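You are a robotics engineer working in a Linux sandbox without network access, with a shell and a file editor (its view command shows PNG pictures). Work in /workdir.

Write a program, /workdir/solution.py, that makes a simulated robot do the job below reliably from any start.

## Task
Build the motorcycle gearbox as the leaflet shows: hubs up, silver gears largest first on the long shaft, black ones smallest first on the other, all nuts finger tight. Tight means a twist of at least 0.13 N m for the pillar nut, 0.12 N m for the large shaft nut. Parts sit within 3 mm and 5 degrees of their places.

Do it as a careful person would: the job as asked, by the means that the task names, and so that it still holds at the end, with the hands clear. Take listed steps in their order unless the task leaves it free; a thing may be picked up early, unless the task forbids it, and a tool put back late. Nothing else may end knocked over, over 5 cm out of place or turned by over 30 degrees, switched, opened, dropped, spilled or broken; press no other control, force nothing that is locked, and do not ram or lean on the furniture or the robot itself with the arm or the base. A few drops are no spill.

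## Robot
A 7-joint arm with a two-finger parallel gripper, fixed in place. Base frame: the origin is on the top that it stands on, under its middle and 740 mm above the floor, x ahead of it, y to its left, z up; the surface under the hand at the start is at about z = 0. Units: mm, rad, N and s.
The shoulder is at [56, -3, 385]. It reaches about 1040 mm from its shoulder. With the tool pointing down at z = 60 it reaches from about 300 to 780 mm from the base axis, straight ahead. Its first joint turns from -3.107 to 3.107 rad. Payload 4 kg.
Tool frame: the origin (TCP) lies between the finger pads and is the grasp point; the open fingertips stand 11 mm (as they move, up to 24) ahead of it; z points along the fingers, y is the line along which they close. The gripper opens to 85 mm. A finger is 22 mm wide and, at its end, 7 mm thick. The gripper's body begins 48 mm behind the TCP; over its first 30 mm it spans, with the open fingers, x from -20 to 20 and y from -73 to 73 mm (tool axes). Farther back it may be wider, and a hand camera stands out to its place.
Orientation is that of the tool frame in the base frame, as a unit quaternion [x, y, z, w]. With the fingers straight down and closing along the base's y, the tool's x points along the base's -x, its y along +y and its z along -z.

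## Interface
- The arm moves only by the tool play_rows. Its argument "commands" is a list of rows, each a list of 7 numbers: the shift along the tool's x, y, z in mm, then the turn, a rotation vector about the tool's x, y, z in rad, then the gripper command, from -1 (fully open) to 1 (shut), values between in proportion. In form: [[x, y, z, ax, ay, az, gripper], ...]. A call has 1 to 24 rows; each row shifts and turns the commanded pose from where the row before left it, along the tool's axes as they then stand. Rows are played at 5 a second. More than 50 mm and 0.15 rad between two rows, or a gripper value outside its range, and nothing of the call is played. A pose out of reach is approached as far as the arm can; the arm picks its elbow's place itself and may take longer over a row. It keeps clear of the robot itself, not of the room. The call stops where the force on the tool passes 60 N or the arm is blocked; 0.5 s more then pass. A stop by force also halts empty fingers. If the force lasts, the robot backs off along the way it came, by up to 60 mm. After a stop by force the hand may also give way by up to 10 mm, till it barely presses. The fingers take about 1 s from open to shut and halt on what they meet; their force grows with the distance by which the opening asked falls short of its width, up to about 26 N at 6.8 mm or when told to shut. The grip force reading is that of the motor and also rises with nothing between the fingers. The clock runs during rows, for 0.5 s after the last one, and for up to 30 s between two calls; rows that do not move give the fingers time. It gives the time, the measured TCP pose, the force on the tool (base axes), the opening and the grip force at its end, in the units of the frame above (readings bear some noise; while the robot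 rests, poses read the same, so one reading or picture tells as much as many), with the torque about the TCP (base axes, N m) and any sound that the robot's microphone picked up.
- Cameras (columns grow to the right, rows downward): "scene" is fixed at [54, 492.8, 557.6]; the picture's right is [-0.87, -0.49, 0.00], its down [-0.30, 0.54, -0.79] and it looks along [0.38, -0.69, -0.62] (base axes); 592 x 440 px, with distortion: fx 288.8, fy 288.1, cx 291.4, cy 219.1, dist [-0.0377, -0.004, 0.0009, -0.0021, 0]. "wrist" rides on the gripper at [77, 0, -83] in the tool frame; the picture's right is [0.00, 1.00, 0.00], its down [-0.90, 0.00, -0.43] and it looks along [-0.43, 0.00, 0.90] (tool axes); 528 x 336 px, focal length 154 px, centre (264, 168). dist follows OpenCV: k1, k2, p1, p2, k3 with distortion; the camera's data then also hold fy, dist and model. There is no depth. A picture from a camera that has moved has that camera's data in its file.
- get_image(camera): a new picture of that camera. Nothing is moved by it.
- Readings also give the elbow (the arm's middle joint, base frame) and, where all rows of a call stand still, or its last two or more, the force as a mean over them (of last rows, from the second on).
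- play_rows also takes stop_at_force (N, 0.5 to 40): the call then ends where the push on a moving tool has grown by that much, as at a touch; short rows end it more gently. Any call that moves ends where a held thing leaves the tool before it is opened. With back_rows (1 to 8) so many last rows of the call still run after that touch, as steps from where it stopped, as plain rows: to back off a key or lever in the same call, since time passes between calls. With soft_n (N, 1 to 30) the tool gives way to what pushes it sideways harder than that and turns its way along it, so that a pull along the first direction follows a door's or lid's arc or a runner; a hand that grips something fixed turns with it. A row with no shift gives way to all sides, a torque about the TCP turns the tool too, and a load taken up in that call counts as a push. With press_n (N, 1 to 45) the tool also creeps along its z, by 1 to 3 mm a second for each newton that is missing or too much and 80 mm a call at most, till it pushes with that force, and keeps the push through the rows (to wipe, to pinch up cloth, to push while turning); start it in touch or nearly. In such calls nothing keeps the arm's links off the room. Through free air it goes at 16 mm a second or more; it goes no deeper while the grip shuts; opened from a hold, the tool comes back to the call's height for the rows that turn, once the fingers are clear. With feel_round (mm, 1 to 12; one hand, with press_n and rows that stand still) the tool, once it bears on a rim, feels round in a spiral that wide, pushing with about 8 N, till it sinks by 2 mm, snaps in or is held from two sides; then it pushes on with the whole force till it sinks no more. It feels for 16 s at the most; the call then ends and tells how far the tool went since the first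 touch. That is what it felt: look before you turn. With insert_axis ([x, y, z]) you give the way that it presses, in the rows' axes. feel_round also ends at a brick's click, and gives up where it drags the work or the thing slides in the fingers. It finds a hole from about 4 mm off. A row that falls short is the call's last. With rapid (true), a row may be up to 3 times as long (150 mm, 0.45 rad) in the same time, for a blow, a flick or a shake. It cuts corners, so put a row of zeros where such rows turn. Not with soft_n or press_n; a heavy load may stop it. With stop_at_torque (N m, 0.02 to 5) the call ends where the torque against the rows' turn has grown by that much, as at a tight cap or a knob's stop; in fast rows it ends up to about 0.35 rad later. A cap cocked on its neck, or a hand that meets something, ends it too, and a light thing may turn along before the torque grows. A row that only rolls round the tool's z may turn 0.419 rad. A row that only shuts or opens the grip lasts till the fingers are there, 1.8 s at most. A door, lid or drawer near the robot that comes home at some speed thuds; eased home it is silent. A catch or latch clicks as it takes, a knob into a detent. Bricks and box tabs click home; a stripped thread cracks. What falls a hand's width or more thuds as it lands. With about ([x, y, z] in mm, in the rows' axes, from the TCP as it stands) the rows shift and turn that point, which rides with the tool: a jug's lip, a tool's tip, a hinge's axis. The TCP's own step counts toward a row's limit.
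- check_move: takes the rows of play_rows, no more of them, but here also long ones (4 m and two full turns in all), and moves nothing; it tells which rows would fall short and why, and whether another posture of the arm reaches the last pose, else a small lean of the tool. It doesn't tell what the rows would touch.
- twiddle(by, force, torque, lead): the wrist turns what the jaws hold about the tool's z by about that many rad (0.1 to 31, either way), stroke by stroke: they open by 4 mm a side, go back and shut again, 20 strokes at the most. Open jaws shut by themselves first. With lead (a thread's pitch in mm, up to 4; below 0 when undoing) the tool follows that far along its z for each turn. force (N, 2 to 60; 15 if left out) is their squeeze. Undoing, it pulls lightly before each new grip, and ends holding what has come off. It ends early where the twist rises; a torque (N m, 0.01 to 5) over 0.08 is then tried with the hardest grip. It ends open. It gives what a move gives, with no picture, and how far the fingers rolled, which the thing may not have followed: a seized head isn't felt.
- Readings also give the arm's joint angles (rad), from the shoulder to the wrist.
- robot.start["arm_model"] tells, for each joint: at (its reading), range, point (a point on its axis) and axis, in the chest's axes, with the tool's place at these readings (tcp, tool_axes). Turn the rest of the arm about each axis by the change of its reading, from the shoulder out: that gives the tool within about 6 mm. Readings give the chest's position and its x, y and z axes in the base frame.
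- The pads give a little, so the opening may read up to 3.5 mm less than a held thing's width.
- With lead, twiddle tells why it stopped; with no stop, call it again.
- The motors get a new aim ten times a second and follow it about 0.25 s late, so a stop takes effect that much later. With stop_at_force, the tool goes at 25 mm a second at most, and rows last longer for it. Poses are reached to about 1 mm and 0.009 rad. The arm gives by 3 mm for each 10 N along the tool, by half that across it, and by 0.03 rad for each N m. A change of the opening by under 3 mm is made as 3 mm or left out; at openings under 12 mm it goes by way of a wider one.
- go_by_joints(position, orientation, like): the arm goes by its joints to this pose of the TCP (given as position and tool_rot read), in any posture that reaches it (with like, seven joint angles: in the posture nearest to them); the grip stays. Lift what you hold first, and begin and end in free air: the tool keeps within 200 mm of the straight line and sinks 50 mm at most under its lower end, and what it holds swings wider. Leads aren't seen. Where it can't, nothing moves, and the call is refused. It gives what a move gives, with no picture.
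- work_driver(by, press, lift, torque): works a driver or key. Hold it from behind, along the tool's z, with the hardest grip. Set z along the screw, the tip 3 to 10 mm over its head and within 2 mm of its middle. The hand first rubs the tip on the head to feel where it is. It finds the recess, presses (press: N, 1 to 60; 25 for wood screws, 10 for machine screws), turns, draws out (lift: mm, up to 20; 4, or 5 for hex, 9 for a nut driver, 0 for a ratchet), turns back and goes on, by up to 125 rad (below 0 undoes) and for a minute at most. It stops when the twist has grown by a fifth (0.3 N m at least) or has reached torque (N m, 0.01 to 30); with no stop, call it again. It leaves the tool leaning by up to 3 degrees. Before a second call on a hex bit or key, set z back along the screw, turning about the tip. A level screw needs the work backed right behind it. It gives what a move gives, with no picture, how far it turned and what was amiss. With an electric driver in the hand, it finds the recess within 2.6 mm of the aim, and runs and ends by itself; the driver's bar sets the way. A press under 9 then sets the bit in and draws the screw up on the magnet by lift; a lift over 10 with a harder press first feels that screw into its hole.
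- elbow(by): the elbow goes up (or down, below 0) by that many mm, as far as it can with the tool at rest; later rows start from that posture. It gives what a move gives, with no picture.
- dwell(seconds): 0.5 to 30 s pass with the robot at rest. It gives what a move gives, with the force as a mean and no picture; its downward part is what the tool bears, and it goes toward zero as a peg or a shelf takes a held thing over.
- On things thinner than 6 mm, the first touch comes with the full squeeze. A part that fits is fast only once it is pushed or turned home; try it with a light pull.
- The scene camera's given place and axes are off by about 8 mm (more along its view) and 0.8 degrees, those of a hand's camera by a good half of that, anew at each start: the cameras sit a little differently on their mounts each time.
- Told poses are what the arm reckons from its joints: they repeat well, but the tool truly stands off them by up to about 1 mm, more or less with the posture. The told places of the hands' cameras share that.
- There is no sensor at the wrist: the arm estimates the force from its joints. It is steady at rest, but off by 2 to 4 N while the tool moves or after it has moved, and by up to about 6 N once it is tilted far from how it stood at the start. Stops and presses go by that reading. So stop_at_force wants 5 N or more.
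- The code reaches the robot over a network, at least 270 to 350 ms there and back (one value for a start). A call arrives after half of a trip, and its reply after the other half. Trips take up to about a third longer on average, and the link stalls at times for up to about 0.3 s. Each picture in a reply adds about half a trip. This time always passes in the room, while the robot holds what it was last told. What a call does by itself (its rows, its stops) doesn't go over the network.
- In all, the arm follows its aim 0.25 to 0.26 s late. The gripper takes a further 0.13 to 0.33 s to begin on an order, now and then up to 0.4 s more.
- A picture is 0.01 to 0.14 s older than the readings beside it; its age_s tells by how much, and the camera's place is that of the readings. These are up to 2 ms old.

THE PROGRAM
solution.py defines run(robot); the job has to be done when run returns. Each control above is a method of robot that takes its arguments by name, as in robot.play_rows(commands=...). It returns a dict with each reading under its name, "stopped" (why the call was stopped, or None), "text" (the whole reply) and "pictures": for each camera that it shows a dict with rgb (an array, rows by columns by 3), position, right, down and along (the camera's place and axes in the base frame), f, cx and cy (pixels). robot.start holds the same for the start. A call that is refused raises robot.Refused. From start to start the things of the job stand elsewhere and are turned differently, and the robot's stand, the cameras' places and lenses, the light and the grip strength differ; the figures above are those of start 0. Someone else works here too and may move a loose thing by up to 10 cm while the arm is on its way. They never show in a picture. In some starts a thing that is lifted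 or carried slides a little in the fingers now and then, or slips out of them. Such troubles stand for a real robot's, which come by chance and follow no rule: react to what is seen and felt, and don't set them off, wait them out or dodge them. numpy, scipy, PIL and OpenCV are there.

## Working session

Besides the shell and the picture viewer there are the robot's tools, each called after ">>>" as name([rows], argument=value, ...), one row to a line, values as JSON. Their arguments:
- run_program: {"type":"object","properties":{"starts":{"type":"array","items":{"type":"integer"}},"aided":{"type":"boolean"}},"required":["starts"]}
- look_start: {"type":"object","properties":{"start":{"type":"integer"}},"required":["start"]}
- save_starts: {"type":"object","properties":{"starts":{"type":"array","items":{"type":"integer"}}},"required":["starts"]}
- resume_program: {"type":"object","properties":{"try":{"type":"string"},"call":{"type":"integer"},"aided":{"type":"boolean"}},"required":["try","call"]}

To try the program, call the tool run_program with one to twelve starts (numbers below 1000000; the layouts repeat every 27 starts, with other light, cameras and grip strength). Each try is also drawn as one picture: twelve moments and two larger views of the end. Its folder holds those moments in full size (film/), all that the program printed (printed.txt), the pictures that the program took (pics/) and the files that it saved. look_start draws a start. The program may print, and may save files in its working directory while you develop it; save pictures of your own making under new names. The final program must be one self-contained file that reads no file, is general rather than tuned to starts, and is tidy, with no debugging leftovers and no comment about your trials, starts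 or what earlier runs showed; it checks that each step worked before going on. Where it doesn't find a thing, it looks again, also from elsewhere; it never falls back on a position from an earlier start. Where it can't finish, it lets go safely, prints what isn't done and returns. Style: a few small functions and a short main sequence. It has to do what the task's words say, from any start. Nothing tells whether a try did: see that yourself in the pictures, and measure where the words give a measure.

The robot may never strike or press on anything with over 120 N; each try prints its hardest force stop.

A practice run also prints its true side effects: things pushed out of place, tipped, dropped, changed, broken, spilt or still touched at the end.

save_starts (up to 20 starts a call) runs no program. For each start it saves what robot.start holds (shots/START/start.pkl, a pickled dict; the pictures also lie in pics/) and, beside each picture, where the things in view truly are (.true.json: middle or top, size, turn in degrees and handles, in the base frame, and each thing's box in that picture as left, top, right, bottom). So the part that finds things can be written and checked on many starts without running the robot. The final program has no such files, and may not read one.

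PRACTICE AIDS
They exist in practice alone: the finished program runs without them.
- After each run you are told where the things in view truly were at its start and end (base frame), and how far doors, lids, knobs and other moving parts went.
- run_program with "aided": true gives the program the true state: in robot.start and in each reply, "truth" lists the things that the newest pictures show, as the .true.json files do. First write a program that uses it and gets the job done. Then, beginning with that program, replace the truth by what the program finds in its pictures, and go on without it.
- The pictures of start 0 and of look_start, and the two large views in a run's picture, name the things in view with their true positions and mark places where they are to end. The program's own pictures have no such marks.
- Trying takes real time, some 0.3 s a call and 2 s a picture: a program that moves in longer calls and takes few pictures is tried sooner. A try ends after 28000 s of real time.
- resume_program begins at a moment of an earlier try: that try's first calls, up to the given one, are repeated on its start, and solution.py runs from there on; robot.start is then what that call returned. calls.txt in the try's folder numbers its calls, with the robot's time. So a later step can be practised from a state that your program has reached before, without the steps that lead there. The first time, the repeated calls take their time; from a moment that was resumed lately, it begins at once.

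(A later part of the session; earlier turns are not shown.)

```bash
cd /workdir; cat src/f_job.py; cat tmp/dbg.py; cat tmp/build.sh
```

```text
# ---------------------------------------------------------------- the job

# A part goes on the post `along` the base's middle line. Its foot meets the post at the height `entry`
# and ends at `seat`; a nut is screwed for the last `thread` mm of the way.
Step = namedtuple('Step', 'kind along seat entry thread pitch', defaults=(0, 0))
LONG, SHORT, PILLARS = 21, -21, (70, -70)
STEPS = [*(step for silver, black, seat in zip(SILVER_GEARS, BLACK_GEARS, (23, 41, 59, 77))
           for step in (Step(silver, LONG, seat, 139), Step(black, SHORT, seat, 116))),
         *(Step(SLEEVE, along, 20, 122.5) for along in PILLARS),
         Step(BRIDGE, 0, 96, 122.5), Step(BEARING, LONG, 100, 139), Step(BEARING, SHORT, 100, 116),
         *(Step(PILLAR_NUT, along, 108, 122.5, 7, 1.25) for along in PILLARS),
         Step(SPROCKET, LONG, 109, 139), Step(SHAFT_NUT, LONG, 125, 139, 8, 1.5)]
BASE = np.array(slab((-117, -55), (117, 55), 6, 3) + slab((-97, -47), (97, 47), 22, 5)
                + column(LONG, 0, 20, 139, 7) + column(SHORT, 0, 20, 116, 7)
                + column(PILLARS[0], 0, 20, 122.5, 5) + column(PILLARS[1], 0, 20, 122.5, 5))
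OVER = 165.     # a foot at this height passes over the posts
TOUCH = 7       # N
TIGHT = .18     # N m: what the nuts need, and the error of the reading
LEANS = np.radians([0, 8, -8, 15, -15, 22, -22, 30, -30, 38, -38, 45, 52, 58])
FLAT_LEANS = np.radians([70, 64, 58])   # a gear gripped like this
TIPPED = np.radians(-65)                # and let go like this tips over

# How the tool is to stand, the least room that leaves, and how far it takes the part (a height, or a stroke's angle).
Way = namedtuple('Way', 'worth gap heading lean extent', defaults=(0,))


def headings(kind, yaw):
    """The headings at which the jaws close on a part properly."""
    degrees = {BRIDGE: [0, 180], ASKEW: [-27, 27, 153, 207], LYING: [0, 180], ENDWAYS: [90, 270]}
    return yaw + np.radians(degrees.get(kind, range(0, 360, 15)))


def grip_pose(kind, foot, heading, lean):
    """Where the tool grips a part: the lowest corner of the fingertips at the kind's floor, and near its axis."""
    R, edge = tool_axes(heading, lean), -7 * np.clip(lean / .26, -1, 1)
    point = foot + (kind.floor + (11 - abs(edge)) * abs(np.sin(lean))) * UP
    return point + kind.beyond * np.sign(lean) * level(heading) - R @ [edge, 0, tip_ahead(kind.width)], R


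def lift(heading, lean):
    """The way up after a grip: a little back along the way that the hand came."""
    return 80 * (UP - np.clip(lean, -.3, .3) * level(heading))


def held_as(kind, lean):
    """A gripped part's foot in the tool frame, and the lean at which the part is upright."""
    p, R = grip_pose(kind, np.zeros(3), 0., lean)
    if kind is LYING:
        return ([38 * np.sign(lean), 0, 9.5] - p) @ R, lean - np.copysign(np.pi / 2, lean)
    return -p @ R, lean


class Planner(Scout):
    """Chooses how the tool stands for each part of the job."""

    def __init__(self, robot):
        super().__init__(robot, [step.kind for step in STEPS])
        self.middle = self.yaw = None
        self.misses = []    # the place and way of each grip that failed

    def prepare(self):
        self.jaws(30)
        self.line(np.r_[self.p[:2], max(self.p[2], 340)])
        self.middle, self.yaw = self.study()
        self.fixed = np.vstack([STAND, np.c_[self.middle + BASE[:, :3] @ turn('Z', self.yaw).T, BASE[:, 3]]])
        self.take_stock()

    def post(self, step, height):
        return self.middle + step.along * level(self.yaw) + height * UP

    def missed(self, foot):
        return [way for place, way in self.misses if apart(place, foot) < 15]

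    def way_to_take(self, kind, foot, heading, lean, balls):
        """A way like one that has failed here counts as tighter."""
        p, R = grip_pose(kind, foot, heading, lean)
        stops = [p, p - 45 * R[:, 2], p - 90 * R[:, 2], p + lift(heading, lean) / 2, p + lift(heading, lean)]
        gap = self.gaps(balls, hand_boxes(kind.width, kind.gape), stops, R).min()
        for way in self.missed(foot):
            if between(way.heading, heading) < .6 and abs(way.lean - lean) < .2:
                gap = min(gap, 2) - 3
        return Way(min(gap, 12) - between(heading, azimuth(foot)), gap, heading, lean)

    def way_to_fit(self, step, hold, heading, lean, balls):
        """The extent is the lowest height to which the hand can bring the part's foot."""
        R, rest = tool_axes(heading, lean), step.seat + step.thread
        drops = np.array([0] if step.thread else [38, 30, 24, 18, 14, 10, 6, 3, 0])
        heights = np.r_[OVER, step.entry, rest + drops[drops <= max(step.entry - 14 - rest, 10)]]
        stops = [self.post(step, height) - R @ hold for height in heights]
        gaps = np.minimum.accumulate(self.gaps(balls, hand_boxes(step.kind.width + 3, step.kind.width + 10), stops, R))
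        last = np.flatnonzero(gaps >= min(gaps[2], 2))[-1]
        worth = min(gaps[last], 6) - (heights[last] - rest) / 5 - between(heading, azimuth(stops[0]))
        return Way(worth, gaps[last], heading, lean, heights[last])

    def plan(self, step, spot):
        """The ways to take the part and to fit it, at one lean: with room, little lean and little drop."""
        balls, plans = self.obstacles(but=spot), []
        there, here = (balls[apart(balls, place) < 450] for place in (spot.foot, self.middle))
        for lean in LEANS[abs(LEANS) > .45] if spot.kind is LYING else LEANS:
            hold, upright = held_as(spot.kind, lean)
            cost = 2 * max(abs(lean), abs(upright))
            if not plans or max(plans)[0] < 2 - cost:
                take = max(self.way_to_take(spot.kind, spot.foot, h, lean, there) for h in headings(spot.kind, spot.yaw))
                fit = max(self.way_to_fit(step, hold, h, upright, here) for h in headings(step.kind, self.yaw))
                drop = fit.extent - step.seat - step.thread
                plans.append((min(take.gap / 2 - .5, fit.gap, 2) - cost - drop / 20, take, fit))
        return max(plans)[1:]

    def plan_shift(self, spot, kinds, leans):
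        """The roomiest way to grip a part as one of these kinds, and a free place in easy reach to bring it to."""
        balls = self.obstacles(but=spot)
        kind, take = max(((kind, self.way_to_take(kind, spot.foot, heading, lean, balls))
                          for kind in kinds for heading, lean in product(headings(kind, spot.yaw), leans)),
                         key=lambda pair: min(pair[1].gap, 10) - abs(pair[1].lean - leans[0]))
        free = np.minimum(self.space.CELL * ndimage.distance_transform_edt(~self.space.under(balls)), self.space.inland - 40)
        awkward = abs(apart(self.space.places, SHOULDER) - 520) / 4 + 40 * abs(azimuth(self.space.places))
        return kind, take, self.space.best(np.minimum(free, 110) - awkward)

    def way_to_screw(self, step):
        """The longest stroke, at the least lean, that the arm can make round the nut."""
        balls, boxes, ways = self.obstacles(), hand_boxes(step.kind.width + 3, step.kind.gape), []
        balls = balls[apart(balls, self.middle) < 450]
        for stroke, lean, heading in product(np.radians([180, 120, 60]), LEANS[:9], headings(step.kind, 0)):
            bound = 3 + stroke / 2 - 5 * abs(lean)
            if not ways or max(ways).worth < bound:
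                p, R = map(np.array, zip(*(grip_pose(step.kind, self.post(step, step.seat), h, lean)
                                           for h in heading - np.linspace(0, stroke, 7))))
                q, spare = posture(p, R)
                if spare.min() > 0 and abs(np.diff(q, axis=0)).max() < 1:
                    gap = self.gaps(balls, boxes, np.vstack([p, p + 45 * UP]), np.vstack([R, R])).min()
                    ways.append(Way(bound + min(gap - 2, 0) + min(spare.min() / 40 - 1, 0), gap, heading, lean, stroke))
        if not ways:
            raise Stuck(f'the {step.kind.name} is out of reach')
        return max(ways)


class Fitter(Planner):
    """Takes the parts and fits them."""
    taken_at = None

    def holds(self, kind):
        return kind.width - 4 < self.width() < kind.gape - 6

    def take(self, spot, kind, way):
        """Hover for a last look, grip the part and lift it."""
        foot, heading = spot.foot, way.heading
        self.jaws(kind.gape)
        p, R = grip_pose(kind, foot, heading, way.lean)
        self.travel(p - 90 * R[:, 2], R)
        self.look()
        if spot.family not in (ROUND, SLEEVE):
            heading = min(headings(kind, spot.yaw), key=lambda h: between(h, way.heading))
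        if spot not in self.candidates() or apart(spot.foot, foot) > 10 or between(heading, way.heading) > .13:
            raise Trouble(f'the {kind.name} is no longer where it was')
        if self.way_to_take(kind, spot.foot, heading, way.lean, self.obstacles(but=spot)).gap < min(way.gap - 4, 0):
            raise Trouble(f'something is in the way of the {kind.name}')
        p, R = grip_pose(kind, spot.foot, heading, way.lean)
        self.follow([(p - 40 * R[:, 2], R)])
        self.line(p, stop_at_force=TOUCH)
        if np.linalg.norm(self.p - p) < 3.5:
            self.jaws(0)
        if self.opening or not self.holds(kind):
            self.misses.append((spot.foot, way))
            raise Trouble(f'the fingers missed the {kind.name}')
        points = (spot.balls()[:, :3] - p) @ R
        self.load, self.taken_at = [(points.min(0), points.max(0), 0)], (self.p, self.R)
        self.space.solid[:, self.space.under(spot.balls())] = False
        self.spots.remove(spot)
        if not (self.line(self.p + lift(heading, way.lean)) and self.holds(kind)):
            raise Trouble(f'the {kind.name} did not come up')

    def shift(self, spot, kind, take, place, lean):
        """Bring a part to another place."""
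        balls = self.obstacles(but=spot)
        put = max(self.way_to_take(kind, place, heading, lean, balls) for heading in headings(SLEEVE, 0))
        if min(take.gap, put.gap) < -12:
            raise Trouble(f'the {kind.name} is out of reach')
        self.take(spot, kind, take)
        self.set_down(*grip_pose(kind, place, put.heading, lean))

    def make_room(self, spot, kinds):
        kind, take, place = self.plan_shift(spot, kinds, LEANS)
        self.shift(spot, kind, take, place, take.lean)
        raise Trouble(f'there is no room to fit the {kind.name}')

    def turn_over(self, spot):
        kind, take, place = self.plan_shift(spot, [spot.kind.upturned()], FLAT_LEANS)
        if take.gap < 0:
            self.make_room(spot, [kind])
        self.shift(spot, kind, take, place + 50 * UP, TIPPED)
        raise Trouble(f'the {kind.name} lies on its hub')

    def lower(self, step, hold, way):
        """Lower the held part along its post, feeling for the way; the height that its foot came to."""
        def height():
            return (self.p + self.R @ hold)[2]
        goal = way.extent - 3 * (way.extent == step.seat + step.thread)
        for reach in 4, 4, 7, 7, None:
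            self.line(self.p + (goal - height()) * UP, stop_at_force=TOUCH)
            if height() < way.extent + 2 or not reach or not self.holds(step.kind):
                return height()
            if step.kind in BLACK_GEARS and height() < step.seat + 13:  # tooth on tooth
                self.line(self.p - 2 * UP)
                for angle in .26, -.52, .26:
                    self.twist(self.post(step, 0), angle)
            else:
                self.feel(reach, 8 if height() > step.entry - 4 else 12)

    def press_home(self, step, way):
        """Straddle the post and press on the part just let go; how far it is felt to stand above its seat."""
        kind = step.kind
        opening = 14 if kind is SLEEVE else 20 if kind.width < 30 else 24
        p, R = grip_pose(kind, self.post(step, step.seat + kind.height - kind.floor), way.heading, way.lean)
        if kind.width < opening + 4 or self.gaps(self.fixed, hand_boxes(opening, opening)[1:], [p], R)[0] < 1:
            return 0
        for force in 12, 25:
            self.line(np.r_[self.p[:2], max(self.p[2] + kind.height - kind.floor, p[2]) + 8])
            self.jaws(opening)
            self.line(np.r_[self.p[:2], p[2] - 5], stop_at_force=force)
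            if self.p[2] < p[2] + 3:
                return 0
        return self.p[2] - p[2]

    def regrip(self, step, hold, height):
        self.jaws(step.kind.width + 10)
        self.line(self.post(step, height) - self.R @ hold, stop_at_force=TOUCH)
        self.jaws(0)
        if not self.holds(step.kind):
            raise Trouble(f'the {step.kind.name} is not on its post')

    def check_fall(self, step, hold, way):
        """Make sure that a part which slipped out right over its post has fallen on to it."""
        def on_bench():
            return len(self.candidates()) == self.wanted.count(step.kind)
        if way.extent == step.seat + step.thread:
            self.regrip(step, hold, way.extent)
            return self.let_go()
        self.withdraw()
        self.sweep(320, enough=on_bench)
        if on_bench():
            raise Trouble(f'the {step.kind.name} slipped from the fingers')

    def put_on(self, step, hold, way):
        """Bring the held part on to its post and down to its seat, gripping it anew where it hangs."""
        R = tool_axes(way.heading, way.lean)
        self.travel(self.post(step, OVER) - R @ hold, R)
        for _ in range(3):
            height, held = self.lower(step, hold, way), self.holds(step.kind)
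            if height > step.entry - 4 and held:
                raise Trouble(f'the {step.kind.name} does not go on')
            self.let_go()
            if height > step.entry - 4:
                return self.check_fall(step, hold, way)
            if height < step.seat + 2 or not (excess := self.press_home(step, way)):
                return None
            self.regrip(step, hold, step.seat + excess)
        raise Stuck(f'the {step.kind.name} does not go down to its seat')

    def torque(self, centre):
        """The torque on the tool about the upright through `centre`."""
        return self.now['moment'][2] + np.cross(self.p - centre, self.now['force'])[2] / 1000

    def stroke(self, kind, centre, angle):
        """Grip the nut, turn it and let go: the angle made, and the torque that it bore at the end."""
        idle = self.torque(centre)
        self.jaws(0)
        if not self.holds(kind):
            raise Trouble(f'the {kind.name} is not on its post')
        made = self.twist(centre, -angle, stop_at_torque=.25)
        for _ in range(15 if self.now['stopped'] else 0):
            made += self.twist(centre, -.04)
            if self.torque(centre) - idle > TIGHT + .12:
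                break
        borne = self.torque(centre)
        self.jaws(kind.gape)
        return -made, borne - self.torque(centre)

    def screw(self, step):
        """Turn the nut down its thread, stroke by stroke, until it is tight."""
        centre, way, torques = self.post(step, step.seat), self.way_to_screw(step), [0]
        p, R = grip_pose(step.kind, centre, way.heading, way.lean)
        self.persist(self.reach_down, p, R)
        to_go = 2 * np.pi * (step.thread / step.pitch + .3)
        for _ in range(int(3 * to_go / way.extent)):
            angle, torque = self.stroke(step.kind, centre, way.extent)
            to_go -= angle
            if to_go < 0 and min(torque, max(torques[-4:])) > TIGHT:
                return
            torques.append(torque)
            turns = turn('Z', np.linspace(-angle, 0, int(abs(angle) / .13) + 2)[1:])
            if not self.follow((centre + Z @ (p - centre), Z @ R) for Z in turns):
                self.persist(self.reach_down, p, R)
        raise Stuck(f'the {step.kind.name} does not get tight')

    def let_go(self):
        self.load = []
        self.jaws(max(self.width() + 10, 29))

    def reach_down(self, p, R, height=45):
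        self.travel(p + height * UP, R)
        self.line(p, stop_at_force=TOUCH)

    def set_down(self, p, R):
        self.reach_down(p - 3 * UP, R, 83)
        self.let_go()

    def rise(self, height):
        if self.p[2] < height - 3:
            self.line(np.r_[self.p[:2], height])

    def withdraw(self):
        """Put back what the hand still holds, and rise clear of the work."""
        if self.load and self.width() > 10:
            self.rise(OVER + 70)
        if self.load and self.width() > 10:
            self.set_down(*self.taken_at)
        if not self.opening:
            self.let_go()
        self.rise(OVER + 30)

    def fit(self, step):
        spot = self.find()
        if spot.kind.teeth and len(self.missed(spot.foot)) > 1:
            self.turn_over(spot)
        take, way = self.plan(step, spot)
        if take.gap < -2:
            self.look_round(spot.foot)
            take, way = self.plan(step, spot)
        if min(take.gap, way.gap) < -12:
            self.make_room(spot, [spot.kind, *{LYING: [ENDWAYS], BRIDGE: [ASKEW]}.get(spot.kind, [])])
        self.take(spot, spot.kind, take)
        self.put_on(step, held_as(spot.kind, take.lean)[0], way)
        if step.thread:
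            self.screw(step)
        self.fixed = np.vstack([self.fixed, step.kind.balls(self.post(step, step.seat), self.yaw)])
        self.wanted.pop(0)

    def persist(self, action, *arguments):
        """Do something, beginning anew from above after each setback."""
        for _ in range(12):
            try:
                self.withdraw()
                return action(*arguments)
            except Trouble as trouble:
                reason = str(trouble)
        raise Stuck(reason)


def run(robot):
    fitter = Fitter(robot)
    try:
        fitter.persist(fitter.prepare)
        for step in STEPS:
            fitter.persist(fitter.fit, step)
        print('The gearbox is built.')
    except (Stuck, robot.Refused) as reason:
        print(f'Stopped: {reason}. Not done:', ', '.join(kind.name for kind in fitter.wanted))
    with suppress(Stuck, robot.Refused):
        fitter.persist(fitter.rise, 280)


# ======== practice wrapper
import time, pickle, traceback, functools
np.set_printoptions(precision=1, suppress=True, linewidth=220)
_L = {'f': None, 'n': 0, 'd': 0, 'pics': 0}
def _log(*a):
    if _L['f'] is None: _L['f'] = open('log.txt', 'w')
    print(' ' * _L['d'], *a, file=_L['f'], flush=True)
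def _s(x):
    if isinstance(x, Step): return f'{x.kind.name}@{x.along}'
    if isinstance(x, Kind): return x.name
    if isinstance(x, Spot): return f'<{x.kind.name} {x.foot} y{np.degrees(x.yaw):.0f} s{x.scores[x.kind]:.0f} n{len(x.sightings)}>'
    if isinstance(x, Way): return f'(gap {x.gap:.1f} h{np.degrees(x.heading):.0f} l{np.degrees(x.lean):.0f} z{x.extent:.1f})'
    if isinstance(x, (tuple, list)): return ' '.join(map(_s, x))
    if isinstance(x, np.ndarray): return str(x) if x.ndim == 1 else f'h{np.degrees(np.arctan2(x[0,1],-x[1,1])):.0f}l{np.degrees(np.arcsin(x[2,0])):.0f}'
    if isinstance(x, float): return f'{x:.2f}'
    if isinstance(x, View) or callable(x): return ''
    return str(x)
def _wrap(cls, name, result=False):
    f = getattr(cls, name)
    @functools.wraps(f)
    def g(self, *a, **k):
        if not result: _log(f'{name} {_s(a)} [call {_L["n"]} t={self.now["clock"]:.0f} pic {_L["pics"]}]')
        _L['d'] += 1
        try: r = f(self, *a, **k)
        except Trouble as e:
            if not hasattr(e, 'told'): e.told = 1; _log('TROUBLE', e)
            raise
        finally: _L['d'] -= 1
        if result: _log(f'{name} -> {_s(r)}')
        if name == 'fit': _log('DONE', _s(a), [(t['centre'], t.get('tilt')) for t in self.now.get('truth', []) if t['name'].endswith(a[0].kind.name)])
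        if name == 'prepare': _log('PARTS', self.middle, np.degrees(self.yaw), self.mount, _s(self.parts()))
        return r
    setattr(cls, name, g)
for _n in 'prepare fit take put_on regrip check_fall turn_over screw withdraw set_down look_at travel'.split():
    if hasattr(Fitter, _n): _wrap(Fitter, _n)
for _n in 'find plan plan_shift way_to_screw stroke lower press_home'.split(): _wrap(Fitter, _n, True)
class _Robot:
    def __init__(s, r): s.r, s.start, s.Refused = r, r.start, r.Refused
    def __getattr__(s, name):
        def call(**k):
            try: o = getattr(s.r, name)(**k)
            except s.r.Refused as e: _log('refused', name, str(e)[:100]); raise
            _L['n'] += 1
            if name == 'get_image': _L['pics'] += 1; s.pics.append(o['pictures']['wrist']); return o
            std = ('clock', 'position', 'tool_rot', 'force', 'moment', 'gripper_width', 'grip_force', 'joint angles', 'elbow', 'joints allow', 'chest', 'stops so', 'mean force', 'truth')
            extra = ' '.join(l for l in o['text'].split('\n') if not l.startswith(std))[:230]
            opts = {a: b for a, b in k.items() if a in ('stop_at_force', 'stop_at_torque', 'feel_round')}
            if name != 'go_by_joints' or o['stopped'] or extra or np.linalg.norm(o['force']) > 10:
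                _log(f'. {_L["n"]} {len(k.get("commands", []))}r {opts or ""} p={np.array(o["position"])} F={np.array(o["force"])} Mz={o["moment"][2]} w={o["gripper_width"]} q3={o["joint angles"][2]:.1f} {extra}' + (f' q={o["joint angles"]}' if name == 'go_by_joints' else ''))
            return o
        return call
_run = run
def run(robot):
    r = _Robot(robot); r.pics = []
    try: _run(r)
    except Exception: _log('CRASH', traceback.format_exc()); print('CRASH', traceback.format_exc()[-400:])
    finally:
        pickle.dump(r.pics, open('pics.pkl', 'wb')); _log('END cpu', time.process_time())
#!/bin/bash
cd /workdir; cat src/[a-f]_*.py > tmp/core.py
if [ "$1" = final ]; then cp tmp/core.py solution.py; else cat tmp/core.py tmp/dbg.py $1 > solution.py; fi
python -m py_compile solution.py && wc -l solution.py
```

```bash
cd /workdir; grep -nE "^ *(fit|TROUBLE|plan|find|lower|press_home|regrip|check_fall|put_on|take|DONE|turn_over|set_down)" runs/027_start264/log.txt | cut -c1-170 | sed -n 1,120p; ls runs/027_start264 runs/027_start264/film
```

```text
47: fit largest silver gear@21 [call 52 t=141 pic 19]
50:  find -> <largest silver gear [469.3 163.3   0. ] y-57 s77 n11>
51:  plan -> (gap 20.2 h-12 l-15 z0.0) (gap 4.5 h360 l-15 z61.0)
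52:  take <largest silver gear [469.3 163.3   0. ] y-57 s77 n11> largest silver gear (gap 20.2 h-12 l-15 z0.0) [call 55 t=156 pic 20]
59:  put_on largest silver gear@21 [10.1 -0.  35.4] (gap 4.5 h360 l-15 z61.0) [call 64 t=176 pic 21]
62:   lower -> 61.00
64:   press_home -> 0
65: DONE largest silver gear@21 []
68: fit smallest black gear@-21 [call 69 t=189 pic 21]
74:  find -> <smallest black gear [-35.4 285.4   0. ] y-63 s70 n8>
75:  plan -> (gap 32.0 h102 l-38 z0.0) (gap -3.5 h405 l-38 z23.0)
76:  take <smallest black gear [-35.4 285.4   0. ] y-63 s70 n8> smallest black gear (gap 32.0 h102 l-38 z0.0) [call 73 t=199 pic 22]
83:  put_on smallest black gear@-21 [15.2 -0.  34.5] (gap -3.5 h405 l-38 z23.0) [call 80 t=216 pic 23]
86:   lower -> 23.21
88: DONE smallest black gear@-21 []
91: fit large silver gear@21 [call 85 t=231 pic 23]
94:  find -> <large silver gear [227.6  25.1   0. ] y26 s54 n8>
95:  plan -> (gap 7.8 h371 l-15 z0.0) (gap 3.9 h360 l-15 z59.0)
96:  take <large silver gear [227.6  25.1   0. ] y26 s54 n8> large silver gear (gap 7.8 h371 l-15 z0.0) [call 87 t=239 pic 24]
103:  put_on large silver gear@21 [10.1 -0.  35.4] (gap 3.9 h360 l-15 z59.0) [call 94 t=258 pic 25]
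106:   lower -> 59.00
108:   press_home -> 0
109: DONE large silver gear@21 []
112: fit small black gear@-21 [call 99 t=272 pic 25]
115:  find -> <small black gear [113.6 619.9   0. ] y-63 s60 n10>
116:  plan -> (gap 17.2 h177 l-38 z0.0) (gap 1.5 h420 l-38 z79.0)
117:  take <small black gear [113.6 619.9   0. ] y-63 s60 n10> small black gear (gap 17.2 h177 l-38 z0.0) [call 102 t=277 pic 26]
124:  put_on small black gear@-21 [15.2 -0.  34.5] (gap 1.5 h420 l-38 z79.0) [call 110 t=298 pic 27]
129:   lower -> 79.00
131:   press_home -> 0
132: DONE small black gear@-21 []
135: fit small silver gear@21 [call 118 t=325 pic 27]
138:  find -> <small silver gear [298.7 -61.3   0. ] y13 s124 n13>
139:  plan -> (gap 31.8 h343 l-15 z0.0) (gap 3.9 h360 l-15 z59.0)
140:  take <small silver gear [298.7 -61.3   0. ] y13 s124 n13> small silver gear (gap 31.8 h343 l-15 z0.0) [call 122 t=335 pic 28]
147:  put_on small silver gear@21 [10.1 -0.  35.4] (gap 3.9 h360 l-15 z59.0) [call 129 t=352 pic 29]
150:   lower -> 58.67
152: DONE small silver gear@21 []
155: fit large black gear@-21 [call 133 t=365 pic 29]
162:  find -> <large black gear [-137.   382.7    0. ] y-79 s87 n10>
163:  plan -> (gap 46.7 h116 l8 z0.0) (gap 3.8 h570 l8 z97.0)
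164:  take <large black gear [-137.   382.7    0. ] y-79 s87 n10> large black gear (gap 46.7 h116 l8 z0.0) [call 136 t=372 pic 30]
172:   TROUBLE the fingers missed the large black gear
176: fit large black gear@-21 [call 144 t=391 pic 31]
203:  find -> <large black gear [-186.2  469.1    0. ] y-84 s45 n2>
204:  plan -> (gap 46.7 h111 l-8 z0.0) (gap 6.3 h420 l-8 z97.0)
205:  take <large black gear [-186.2  469.1    0. ] y-84 s45 n2> large black gear (gap 46.7 h111 l-8 z0.0) [call 165 t=432 pic 41]
214:  put_on large black gear@-21 [ 5.4 -0.  35.7] (gap 6.3 h420 l-8 z97.0) [call 172 t=446 pic 42]
219:   lower -> 97.00
221:   press_home -> 0
222: DONE large black gear@-21 []
225: fit smallest silver gear@21 [call 178 t=464 pic 42]
228:  find -> <smallest silver gear [428.1 -50.1   0. ] y-54 s168 n21>
229:  plan -> (gap 46.7 h-9 l-8 z0.0) (gap 2.5 h375 l-8 z77.0)
230:  take <smallest silver gear [428.1 -50.1   0. ] y-54 s168 n21> smallest silver gear (gap 46.7 h-9 l-8 z0.0) [call 181 t=470 pic 43]
237:  put_on smallest silver gear@21 [ 5.4 -0.  35.7] (gap 2.5 h375 l-8 z77.0) [call 188 t=484 pic 44]
248:   lower -> 87.97
253:   press_home -> 0
254: DONE smallest silver gear@21 []
257: fit largest black gear@-21 [call 203 t=533 pic 44]
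260:  find -> <largest black gear [235.  329.8   0. ] y-68 s179 n27>
261:  plan -> (gap 13.8 h112 l-22 z0.0) (gap 4.6 h420 l-22 z91.0)
262:  take <largest black gear [235.  329.8   0. ] y-68 s179 n27> largest black gear (gap 13.8 h112 l-22 z0.0) [call 206 t=537 pic 45]
269:  put_on largest black gear@-21 [11.6 -0.  35.4] (gap 4.6 h420 l-22 z91.0) [call 213 t=554 pic 46]
280:   lower -> 114.61
281:   TROUBLE the largest black gear does not go on
284:  set_down [234.  332.1  37.2] h112l-22 [call 225 t=624 pic 46]
289: fit largest black gear@-21 [call 229 t=634 pic 46]
294:  find -> <largest black gear [236.1 329.6   0. ] y74 s63 n2>
295:  plan -> (gap 16.8 h119 l-22 z0.0) (gap 4.6 h420 l-22 z91.0)
296:  take <largest black gear [236.1 329.6   0. ] y74 s63 n2> largest black gear (gap 16.8 h119 l-22 z0.0) [call 233 t=640 pic 48]
303:  put_on largest black gear@-21 [11.6 -0.  35.4] (gap 4.6 h420 l-22 z91.0) [call 240 t=656 pic 49]
314:   lower -> 115.74
315:   TROUBLE the largest black gear does not go on
318:  set_down [234.8 331.8  37.2] h119l-22 [call 252 t=722 pic 49]
323: fit largest black gear@-21 [call 256 t=732 pic 49]
328:  find -> <largest black gear [236.3 330.4   0. ] y-63 s64 n2>
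329:  plan -> (gap 15.4 h117 l-22 z0.0) (gap 4.6 h420 l-22 z91.0)
330:  take <largest black gear [236.3 330.4   0. ] y-63 s64 n2> largest black gear (gap 15.4 h117 l-22 z0.0) [call 260 t=739 pic 51]
333:   TROUBLE something is in the way of the largest black gear
336: fit largest black gear@-21 [call 264 t=750 pic 52]
339:  find -> <largest black gear [236.2 330.5   0. ] y-63 s123 n4>
340:  plan -> (gap 14.7 h-33 l-22 z0.0) (gap 4.6 h420 l-22 z91.0)
341:  take <largest black gear [236.2 330.5   0. ] y-63 s123 n4> largest black gear (gap 14.7 h-33 l-22 z0.0) [call 266 t=753 pic 53]
348:  put_on largest black gear@-21 [11.6 -0.  35.4] (gap 4.6 h420 l-22 z91.0) [call 273 t=769 pic 54]
359:   lower -> 115.76
360:   TROUBLE the largest black gear does not go on
363:  set_down [238.3 329.2  37.2] h-33l-22 [call 284 t=822 pic 54]
368: fit largest black gear@-21 [call 288 t=834 pic 54]
373:  find -> <largest black gear [236.3 331.2   0. ] y-56 s57 n2>
374:  plan -> (gap 18.0 h124 l-22 z0.0) (gap 4.6 h420 l-22 z91.0)
375:  take <largest black gear [236.3 331.2   0. ] y-56 s57 n2> largest black gear (gap 18.0 h124 l-22 z0.0) [call 292 t=841 pic 56]
378:   TROUBLE something is in the way of the largest black gear
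381: fit largest black gear@-21 [call 296 t=851 pic 57]
384:  find -> <largest black gear [236.4 330.8   0. ] y-74 s115 n4>
385:  plan -> (gap 14.6 h-29 l-22 z0.0) (gap 4.6 h420 l-22 z91.0)
386:  take <largest black gear [236.4 330.8   0. ] y-74 s115 n4> largest black gear (gap 14.6 h-29 l-22 z0.0) [call 298 t=854 pic 58]
393:  put_on largest black gear@-21 [11.6 -0.  35.4] (gap 4.6 h420 l-22 z91.0) [call 305 t=870 pic 59]
404:   lower -> 98.42
406:   press_home -> 0
407: DONE largest black gear@-21 []
410: fit pillar sleeve@70 [call 317 t=913 pic 59]
415:  find -> <pillar sleeve [ 64.1 426.3   0. ] y0 s88 n13>
416:  plan -> (gap 37.9 h90 l-15 z0.0) (gap 5.0 h465 l-15 z20.0)
417:  take <pillar sleeve [ 64.1 426.3   0. ] y0 s88 n13> pillar sleeve (gap 37.9 h90 l-15 z0.0) [call 321 t=919 pic 61]
424:  put_on pillar sleeve@70 [20.7 -0.  75.2] (gap 5.0 h465 l-15 z20.0) [call 328 t=933 pic 62]
427:   lower -> 20.57
429: DONE pillar sleeve@70 []
432: fit pillar sleeve@-70 [call 332 t=946 pic 62]
435:  find -> <pillar sleeve [ 61.4 392.    0. ] y-25 s238 n31>
436:  plan -> (gap 11.1 h-25 l45 z0.0) (gap 6.0 h465 l-45 z20.0)
437:  take <pillar sleeve [ 61.4 392.    0. ] y-25 s238 n31> pillar sleeve (gap 11.1 h-25 l45 z0.0) [call 335 t=950 pic 63]
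446:  put_on pillar sleeve@-70 [31.7  0.  56.1] (gap 6.0 h465 l-45 z20.0) [call 342 t=970 pic 64]
453:   lower -> 17.00
455: DONE pillar sleeve@-70 []
458: fit bearing bridge@0 [call 347 t=988 pic 64]
461:  find -> <bearing bridge [126.8 444.1   0. ] y-50 s174 n29>
462:  plan -> (gap 19.7 h130 l8 z0.0) (gap 1.2 h315 l8 z106.0)
463:  take <bearing bridge [126.8 444.1   0. ] y-50 s174 n29> bearing bridge (gap 19.7 h130 l8 z0.0) [call 351 t=996 pic 65]
470:  put_on bearing bridge@0 [-4.2 -0.  25.3] (gap 1.2 h315 l8 z106.0) [call 358 t=1012 pic 66]
runs/027_start264:
calls.txt
film
film.png
log.txt
pics
pics.pkl
printed.txt
solution.py

runs/027_start264/film:
00_0s.png
01_43s.png
02_86s.png
03_127s.png
04_186s.png
05_269s.png
06_377s.png
07_530s.png
08_758s.png
09_892s.png
10_1051s.png
11_1213s.png
```

View /workdir/runs/027_start264/film.png

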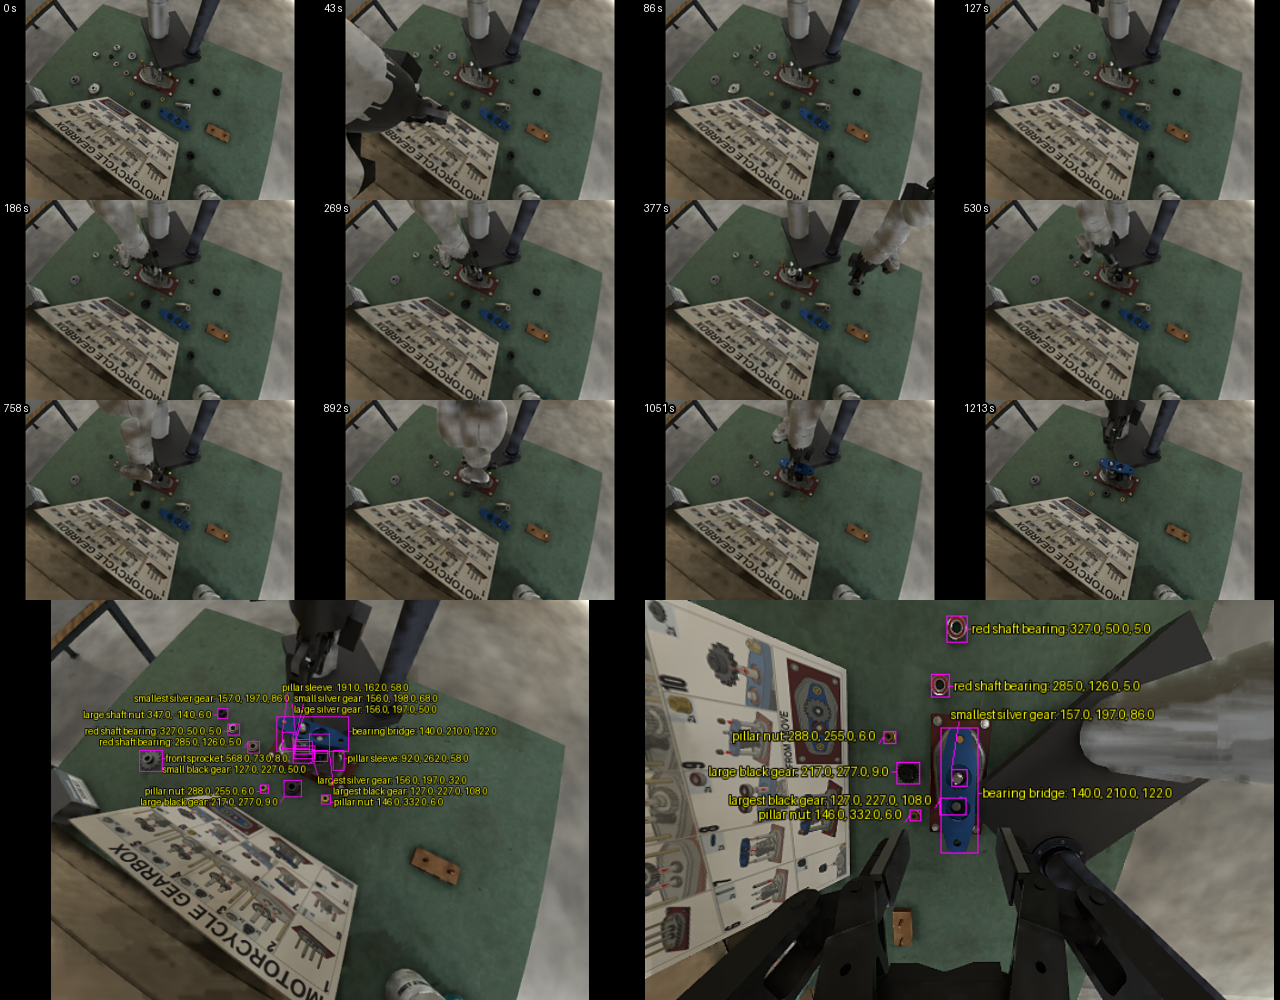

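```bash
cd /workdir; sed -n 47,66p runs/027_start264/log.txt | cut -c1-200;  sed -n 205,282p runs/027_start264/log.txt | cut -c1-220; cat runs/027_start264/printed.txt; grep -h PARTS runs/0*/log.txt | awk '{print $2,$3,$4,$5,$6}' | head -0; for d in runs/02[3-7]*; do s=${d##*start}; echo $((s%27)) $(grep -m1 PARTS $d/log.txt | cut -c1-48); done | sort -n | awk '!seen[$1]++'
```

```text
 fit largest silver gear@21 [call 52 t=141 pic 19]
   look_at [469.9 163.2   0. ] 219.00 0 [call 52 t=141 pic 19]
    travel [398.3 134.7 136. ] h22l0 [call 52 t=141 pic 19]
  find -> <largest silver gear [469.3 163.3   0. ] y-57 s77 n11>
  plan -> (gap 20.2 h-12 l-15 z0.0) (gap 4.5 h360 l-15 z61.0)
  take <largest silver gear [469.3 163.3   0. ] y-57 s77 n11> largest silver gear (gap 20.2 h-12 l-15 z0.0) [call 55 t=156 pic 20]
   . 56 1r  p=[398.5 135.1 135.7] F=[ 0.6 -1.1 -1. ] Mz=-0.04 w=37.9 q3=-0.0 
   travel [491.6 158.5 123.8] h-12l-15 [call 56 t=162 pic 20]
   . 61 2r  p=[479.6 160.3  74.9] F=[ 0.  -0.4 -0.3] Mz=0.0 w=38.4 q3=-0.0 
   . 62 1r {'stop_at_force': 7} p=[469.6 162.4  36.3] F=[ 0.1 -1.2 -0.9] Mz=0.08 w=38.4 q3=-0.0 
   . 63 1r  p=[469.7 162.3  36.7] F=[ 0.3 -1.1 -0.8] Mz=0.09 w=25.2 q3=-0.0 
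   . 64 2r  p=[489.6 157.9 116.4] F=[ 0.5 -1.1 -3.5] Mz=-0.23 w=25.2 q3=0.0 
  put_on largest silver gear@21 [10.1 -0.  35.4] (gap 4.5 h360 l-15 z61.0) [call 64 t=176 pic 21]
   travel [156.2 198.2 201.8] h0l-15 [call 64 t=176 pic 21]
    . 67 3r {'stop_at_force': 7} p=[155.9 197.3  97.8] F=[ 0.8 -4.5 -1.8] Mz=0.06 w=25.2 q3=-0.2 
   lower -> 61.00
   . 68 1r  p=[156.5 198.2  97.9] F=[ 1.  -0.7 -0.7] Mz=-0.13 w=35.5 q3=-0.2 
   press_home -> 0
 DONE largest silver gear@21 []
 withdraw  [call 68 t=187 pic 21]
  take <large black gear [-186.2  469.1    0. ] y-84 s45 n2> large black gear (gap 46.7 h111 l-8 z0.0) [call 165 t=432 pic 41]
   . 166 1r  p=[-183.   462.9  126. ] F=[ 0.8 -1.7 -1. ] Mz=-0.14 w=37.9 q3=-0.2 
   travel [-190.6  480.4  125.2] h111l-8 [call 166 t=436 pic 41]
    refused go_by_joints it found no way there; nothing moved
    . 167 2r  p=[-190.5  480.3  125.3] F=[ 1.6 -1.1 -0.9] Mz=-0.15 w=37.9 q3=-0.3 
   . 169 2r  p=[-187.3  473.9   75.2] F=[ 0.6 -1.3 -0.9] Mz=-0.06 w=37.9 q3=-0.3 
   . 170 1r {'stop_at_force': 7} p=[-185.7  468.2   35.4] F=[ 0.5  0.  -2.6] Mz=-0.03 w=37.9 q3=-0.3 
   . 171 1r  p=[-186.1  468.4   36.1] F=[ 0.2  0.1 -2. ] Mz=-0.03 w=25.9 q3=-0.3 
   . 172 2r  p=[-189.6  478.2  116.6] F=[ 1.1 -1.2 -3.3] Mz=-0.13 w=25.9 q3=-0.3 
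  put_on large black gear@-21 [ 5.4 -0.  35.7] (gap 6.3 h420 l-8 z97.0) [call 172 t=446 pic 42]
   travel [126.8 227.5 201.1] h60l-8 [call 172 t=446 pic 42]
    . 174 2r {'stop_at_force': 7} p=[127.  226.9 135.2] F=[ 1.2  1.3 -1.1] Mz=0.12 w=25.9 q3=-0.0 stopped in row 2: the force on the tool changed by as much as was asked; the commanded pose now lies on the row's line, as
    . 175 2r {'feel_round': 4} p=[126.5 226.9 135.2] F=[ 2.5  1.2 -1.5] Mz=0.05 w=25.9 q3=-0.0 the tool went since the first touch: [-0.5, 0.0, 0.0] stopped in row 2: it sank and bears again, or is held from two sides; t
    . 176 1r {'stop_at_force': 7} p=[126.5 226.9 135.2] F=[2.  0.8 3.9] Mz=0.05 w=25.9 q3=-0.0 
   lower -> 97.00
   . 177 1r  p=[126.5 226.9 135.1] F=[ 1.4  1.7 -2.1] Mz=0.06 w=36.0 q3=-0.0 
   press_home -> 0
 DONE large black gear@-21 []
 withdraw  [call 177 t=463 pic 42]
  . 178 2r  p=[126.5 226.8 195. ] F=[ 1.2 -0.4 -1.3] Mz=-0.2 w=36.0 q3=-0.0 
 fit smallest silver gear@21 [call 178 t=464 pic 42]
   look_at [429.6 -50.3   0. ] 207.00 0 [call 178 t=464 pic 42]
    travel [353.3 -39.9 124. ] h-8l0 [call 178 t=464 pic 42]
  find -> <smallest silver gear [428.1 -50.1   0. ] y-54 s168 n21>
  plan -> (gap 46.7 h-9 l-8 z0.0) (gap 2.5 h375 l-8 z77.0)
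  take <smallest silver gear [428.1 -50.1   0. ] y-54 s168 n21> smallest silver gear (gap 46.7 h-9 l-8 z0.0) [call 181 t=470 pic 43]
   . 182 1r  p=[353.3 -39.8 123.7] F=[ 0.3 -0.1 -1.4] Mz=0.09 w=38.9 q3=0.0 
   travel [440.1 -51.9 125.2] h-9l-8 [call 182 t=473 pic 43]
   . 185 2r  p=[432.9 -52.6  75. ] F=[-0.7  0.  -0.4] Mz=0.01 w=38.9 q3=0.0 
   . 186 1r {'stop_at_force': 7} p=[427.  -50.8  35.9] F=[ 0.4 -0.8 -1.6] Mz=-0.07 w=38.9 q3=0.0 
   . 187 1r  p=[427.7 -51.2  35.9] F=[ 0.6 -0.9 -1.1] Mz=-0.13 w=25.7 q3=0.0 
   . 188 2r  p=[438.6 -53.3 117. ] F=[-0.2 -1.4 -2.4] Mz=-0.27 w=25.7 q3=0.0 
  put_on smallest silver gear@21 [ 5.4 -0.  35.7] (gap 2.5 h375 l-8 z77.0) [call 188 t=484 pic 44]
   travel [156.4 198.1 201.1] h15l-8 [call 188 t=484 pic 44]
    . 190 3r {'stop_at_force': 7} p=[155.9 196.7 127.9] F=[ 0.6 -3.9 -3.4] Mz=-0.05 w=25.7 q3=-0.1 stopped in row 3: the force on the tool changed by as much as was asked; the commanded pose now lies on the row's line, a
    . 191 2r {'feel_round': 4} p=[156.6 195.8 124.2] F=[-0.1 -1.5  0.4] Mz=0.04 w=25.2 q3=-0.2 the tool went since the first touch: [0.4, -1.0, -2.3] stopped in row 2: it sank and bears again, or is held from two sides; 
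    . 192 1r {'stop_at_force': 7} p=[156.6 195.8 124.2] F=[-0.3 -0.6 -0.1] Mz=0.01 w=25.2 q3=-0.2 stopped in row 1: the force on the tool changed by as much as was asked; the commanded pose now lies on the row's line, as
    . 193 2r {'feel_round': 4} p=[156.7 195.6 124.1] F=[-1.  -0.8 -0.1] Mz=-0.1 w=25.2 q3=-0.2 the tool went since the first touch: [0.1, -0.1, -0.2] stopped in row 2: it sank and bears again, or is held from two sides; 
    . 194 1r {'stop_at_force': 7} p=[156.7 195.6 124.1] F=[-0.9 -0.7  0. ] Mz=-0.08 w=25.2 q3=-0.2 stopped in row 1: the force on the tool changed by as much as was asked; the commanded pose now lies on the row's line, a
    . 195 2r {'feel_round': 7} p=[156.8 195.4 123.8] F=[-1.5 -0.5  0.2] Mz=-0.08 w=25.2 q3=-0.2 the tool went since the first touch: [0.1, -0.2, -0.3] stopped in row 2: it sank and bears again, or is held from two sides;
    . 196 1r {'stop_at_force': 7} p=[156.8 195.4 123.9] F=[-0.9 -0.5  0.2] Mz=-0.05 w=25.2 q3=-0.2 stopped in row 1: the force on the tool changed by as much as was asked; the commanded pose now lies on the row's line, a
    . 197 2r {'feel_round': 7} p=[156.6 195.4 123.9] F=[ 0.2 -1.1 -0.1] Mz=-0.04 w=25.2 q3=-0.2 the tool went since the first touch: [-0.2, 0.0, 0.0] stopped in row 2: it sank and bears again, or is held from two sides; 
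    . 198 1r {'stop_at_force': 7} p=[156.7 195.4 124. ] F=[-0.5 -1.1 -0.1] Mz=-0.08 w=25.2 q3=-0.2 stopped in row 1: the force on the tool changed by as much as was asked; the commanded pose now lies on the row's line, a
   lower -> 87.97
   . 199 1r  p=[157.1 194.5 123.3] F=[ 2.3 -4.1 -2.6] Mz=-0.06 w=35.3 q3=-0.2 
    . 200 1r  p=[155.9 195.  139.5] F=[ 0.  -1.  -1.8] Mz=-0.28 w=35.5 q3=-0.2 
    . 201 1r  p=[156.1 195.2 139.4] F=[-0.1 -1.2 -1.9] Mz=-0.27 w=19.7 q3=-0.2 
    . 202 1r {'stop_at_force': 12} p=[156.8 194.8 121.7] F=[ 2.1 -0.5 -4.7] Mz=0.08 w=19.7 q3=-0.2 stopped in row 1: the force on the tool changed by as much as was asked; the commanded pose now lies on the row's line, a
   press_home -> 0
 DONE smallest silver gear@21 []
 withdraw  [call 202 t=532 pic 44]
  . 203 2r  p=[155.9 194.8 196.8] F=[ 0.5 -1.6 -2.2] Mz=-0.31 w=19.7 q3=-0.2 
 fit largest black gear@-21 [call 203 t=533 pic 44]
   look_at [234.1 330.1   0. ] 213.00 0 [call 203 t=533 pic 44]
    travel [198.2 262.  130. ] h62l-0 [call 203 t=533 pic 44]
  find -> <largest black gear [235.  329.8   0. ] y-68 s179 n27>
  plan -> (gap 13.8 h112 l-22 z0.0) (gap 4.6 h420 l-22 z91.0)
  take <largest black gear [235.  329.8   0. ] y-68 s179 n27> largest black gear (gap 13.8 h112 l-22 z0.0) [call 206 t=537 pic 45]
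   . 207 1r  p=[198.  261.8 129.8] F=[-0.5 -0.1 -2. ] Mz=0.01 w=38.4 q3=-0.0 
   travel [221.3 363.4 120.6] h112l-22 [call 207 t=543 pic 45]
   . 210 2r  p=[228.7 345.8  74.2] F=[ 0.4 -0.3 -1.1] Mz=0.0 w=38.4 q3=-0.0 
   . 211 1r {'stop_at_force': 7} p=[234.3 332.   36.8] F=[ 1.3 -0.9 -2.2] Mz=-0.06 w=38.4 q3=0.0 
   . 212 1r  p=[233.9 332.   37.2] F=[ 1.1 -0.4 -2.2] Mz=-0.09 w=25.7 q3=0.0 
   . 213 2r  p=[224.6 354.  117.4] F=[ 1.6 -1.1 -4. ] Mz=-0.29 w=25.7 q3=-0.0 
  put_on largest black gear@-21 [11.6 -0.  35.4] (gap 4.6 h420 l-22 z91.0) [call 213 t=554 pic 46]
   travel [128.3 230.  202.2] h60l-22 [call 213 t=554 pic 46]
    . 216 2r {'stop_at_force': 7} p=[128.6 229.5 153.7] F=[ 0.5 -0.6 -3.4] Mz=-0.03 w=25.7 q3=-0.0 stopped in row 2: the force on the tool changed by as much as was asked; the commanded pose now lies on the row's line, a
    . 217 2r {'feel_round': 4} p=[129.4 225.8 153.3] F=[ 1.  -1.1 -0.1] Mz=0.02 w=25.2 q3=-0.0 the tool went since the first touch: [0.5, -4.3, -0.2] stopped in row 2: it sank and bears again, or is held from two sides; 
    . 218 1r {'stop_at_force': 7} p=[129.  225.8 153.5] F=[-0.1 -1.  -1.1] Mz=-0.02 w=25.2 q3=-0.0 stopped in row 1: the force on the tool changed by as much as was asked; the commanded pose now lies on the row's line, a
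    . 219 2r {'feel_round': 4} p=[131.9 239.8 152.3] F=[ 0.8 -0.2  6.9] Mz=-0.19 w=25.2 q3=-0.0 the tool went since the first touch: [3.2, 13.9, -1.0]
    . 220 1r {'stop_at_force': 7} p=[132.2 239.7 152.1] F=[ 0.9 -1.5 -1.6] Mz=-0.13 w=25.2 q3=-0.0 stopped in row 1: the force on the tool changed by as much as was asked; the commanded pose now lies on the row's line, a
    . 221 2r {'feel_round': 7} p=[128.6 244.7 152. ] F=[-0.9 -1.8  5.4] Mz=-0.16 w=25.2 q3=-0.0 the tool went since the first touch: [-2.7, 5.2, -0.2]
    . 222 1r {'stop_at_force': 7} p=[128.5 244.7 151.9] F=[ 0.4 -1.1 -0.3] Mz=-0.18 w=25.2 q3=-0.0 stopped in row 1: the force on the tool changed by as much as was asked; the commanded pose now lies on the row's line, a
    . 223 2r {'feel_round': 7} p=[131.8 240.5 151.7] F=[4.6 0.7 6.7] Mz=-0.05 w=25.2 q3=-0.0 the tool went since the first touch: [2.3, -4.9, -0.1]
    . 224 1r {'stop_at_force': 7} p=[130.5 240.2 151.8] F=[ 0.3 -1.1  0.2] Mz=-0.1 w=25.2 q3=-0.0 stopped in row 1: the force on the tool changed by as much as was asked; the commanded pose now lies on the row's line, as
   lower -> 114.61
   TROUBLE the largest black gear does not go on
 withdraw  [call 224 t=622 pic 46]
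Stopped: the bearing bridge does not go down to its seat. Not done: bearing bridge, shaft bearing, shaft bearing, pillar nut, pillar nut, front sprocket, large shaft nut
0 PARTS [ 458.8 -104.2 0. ] 315.1796760829048
1 PARTS [317.8 -34. 0. ] 225.0660994480625 [-3
2 PARTS [248.4 298.9 0. ] 269.9535284832165 [-0
3 PARTS [300.9 250.2 0. ] 0.26156190769757315 [
5 PARTS [248.8 400.1 0. ] 269.95117926583595 [-
7 PARTS [318.1 -36.5 0. ] 224.994059898618 [ 1.
8 PARTS [317.2 -35.6 0. ] 225.0108270421042 [-0
9 PARTS [318.6 34.6 0. ] 314.9592088303861 [ 0
10 PARTS [250.1 149.6 0. ] 270.11841831134745 [
11 PARTS [ 460. -106.3 0. ] 315.09970182823866
12 PARTS [401.7 249. 0. ] -0.03901628937494202
13 PARTS [389.8 -34.1 0. ] 315.0786608595496 [-1
14 PARTS [399.2 249.5 0. ] 360.07012520758997 [-
15 PARTS [ 538.6 -274.9 0. ] 51.23757682318956
16
17 PARTS [387.7 -35.3 0. ] 315.0759395388971 [ 0
18 PARTS [458.6 104.5 0. ] 224.94544908770442 [-
19 PARTS [318.2 -34.3 0. ] 225.00744529152934 [-
20 PARTS [387. -36.3 0. ] 314.9492135011007 [-0
21 PARTS [141.9 213. 0. ] 315.0086125475859 [ 4
22 PARTS [317.1 -36. 0. ] 225.11064554773148 [
23 PARTS [531.2 176.6 0. ] 225.0173023539408 [ 1
24 PARTS [250.7 100.9 0. ] 270.06687294783035 [
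25 PARTS [142. 212.9 0. ] 314.9996627317251 [-2
26 PARTS [499.5 49.1 0. ] -0.10138201682400767grep: runs/023_start151/log.txt: No such file or directory
```

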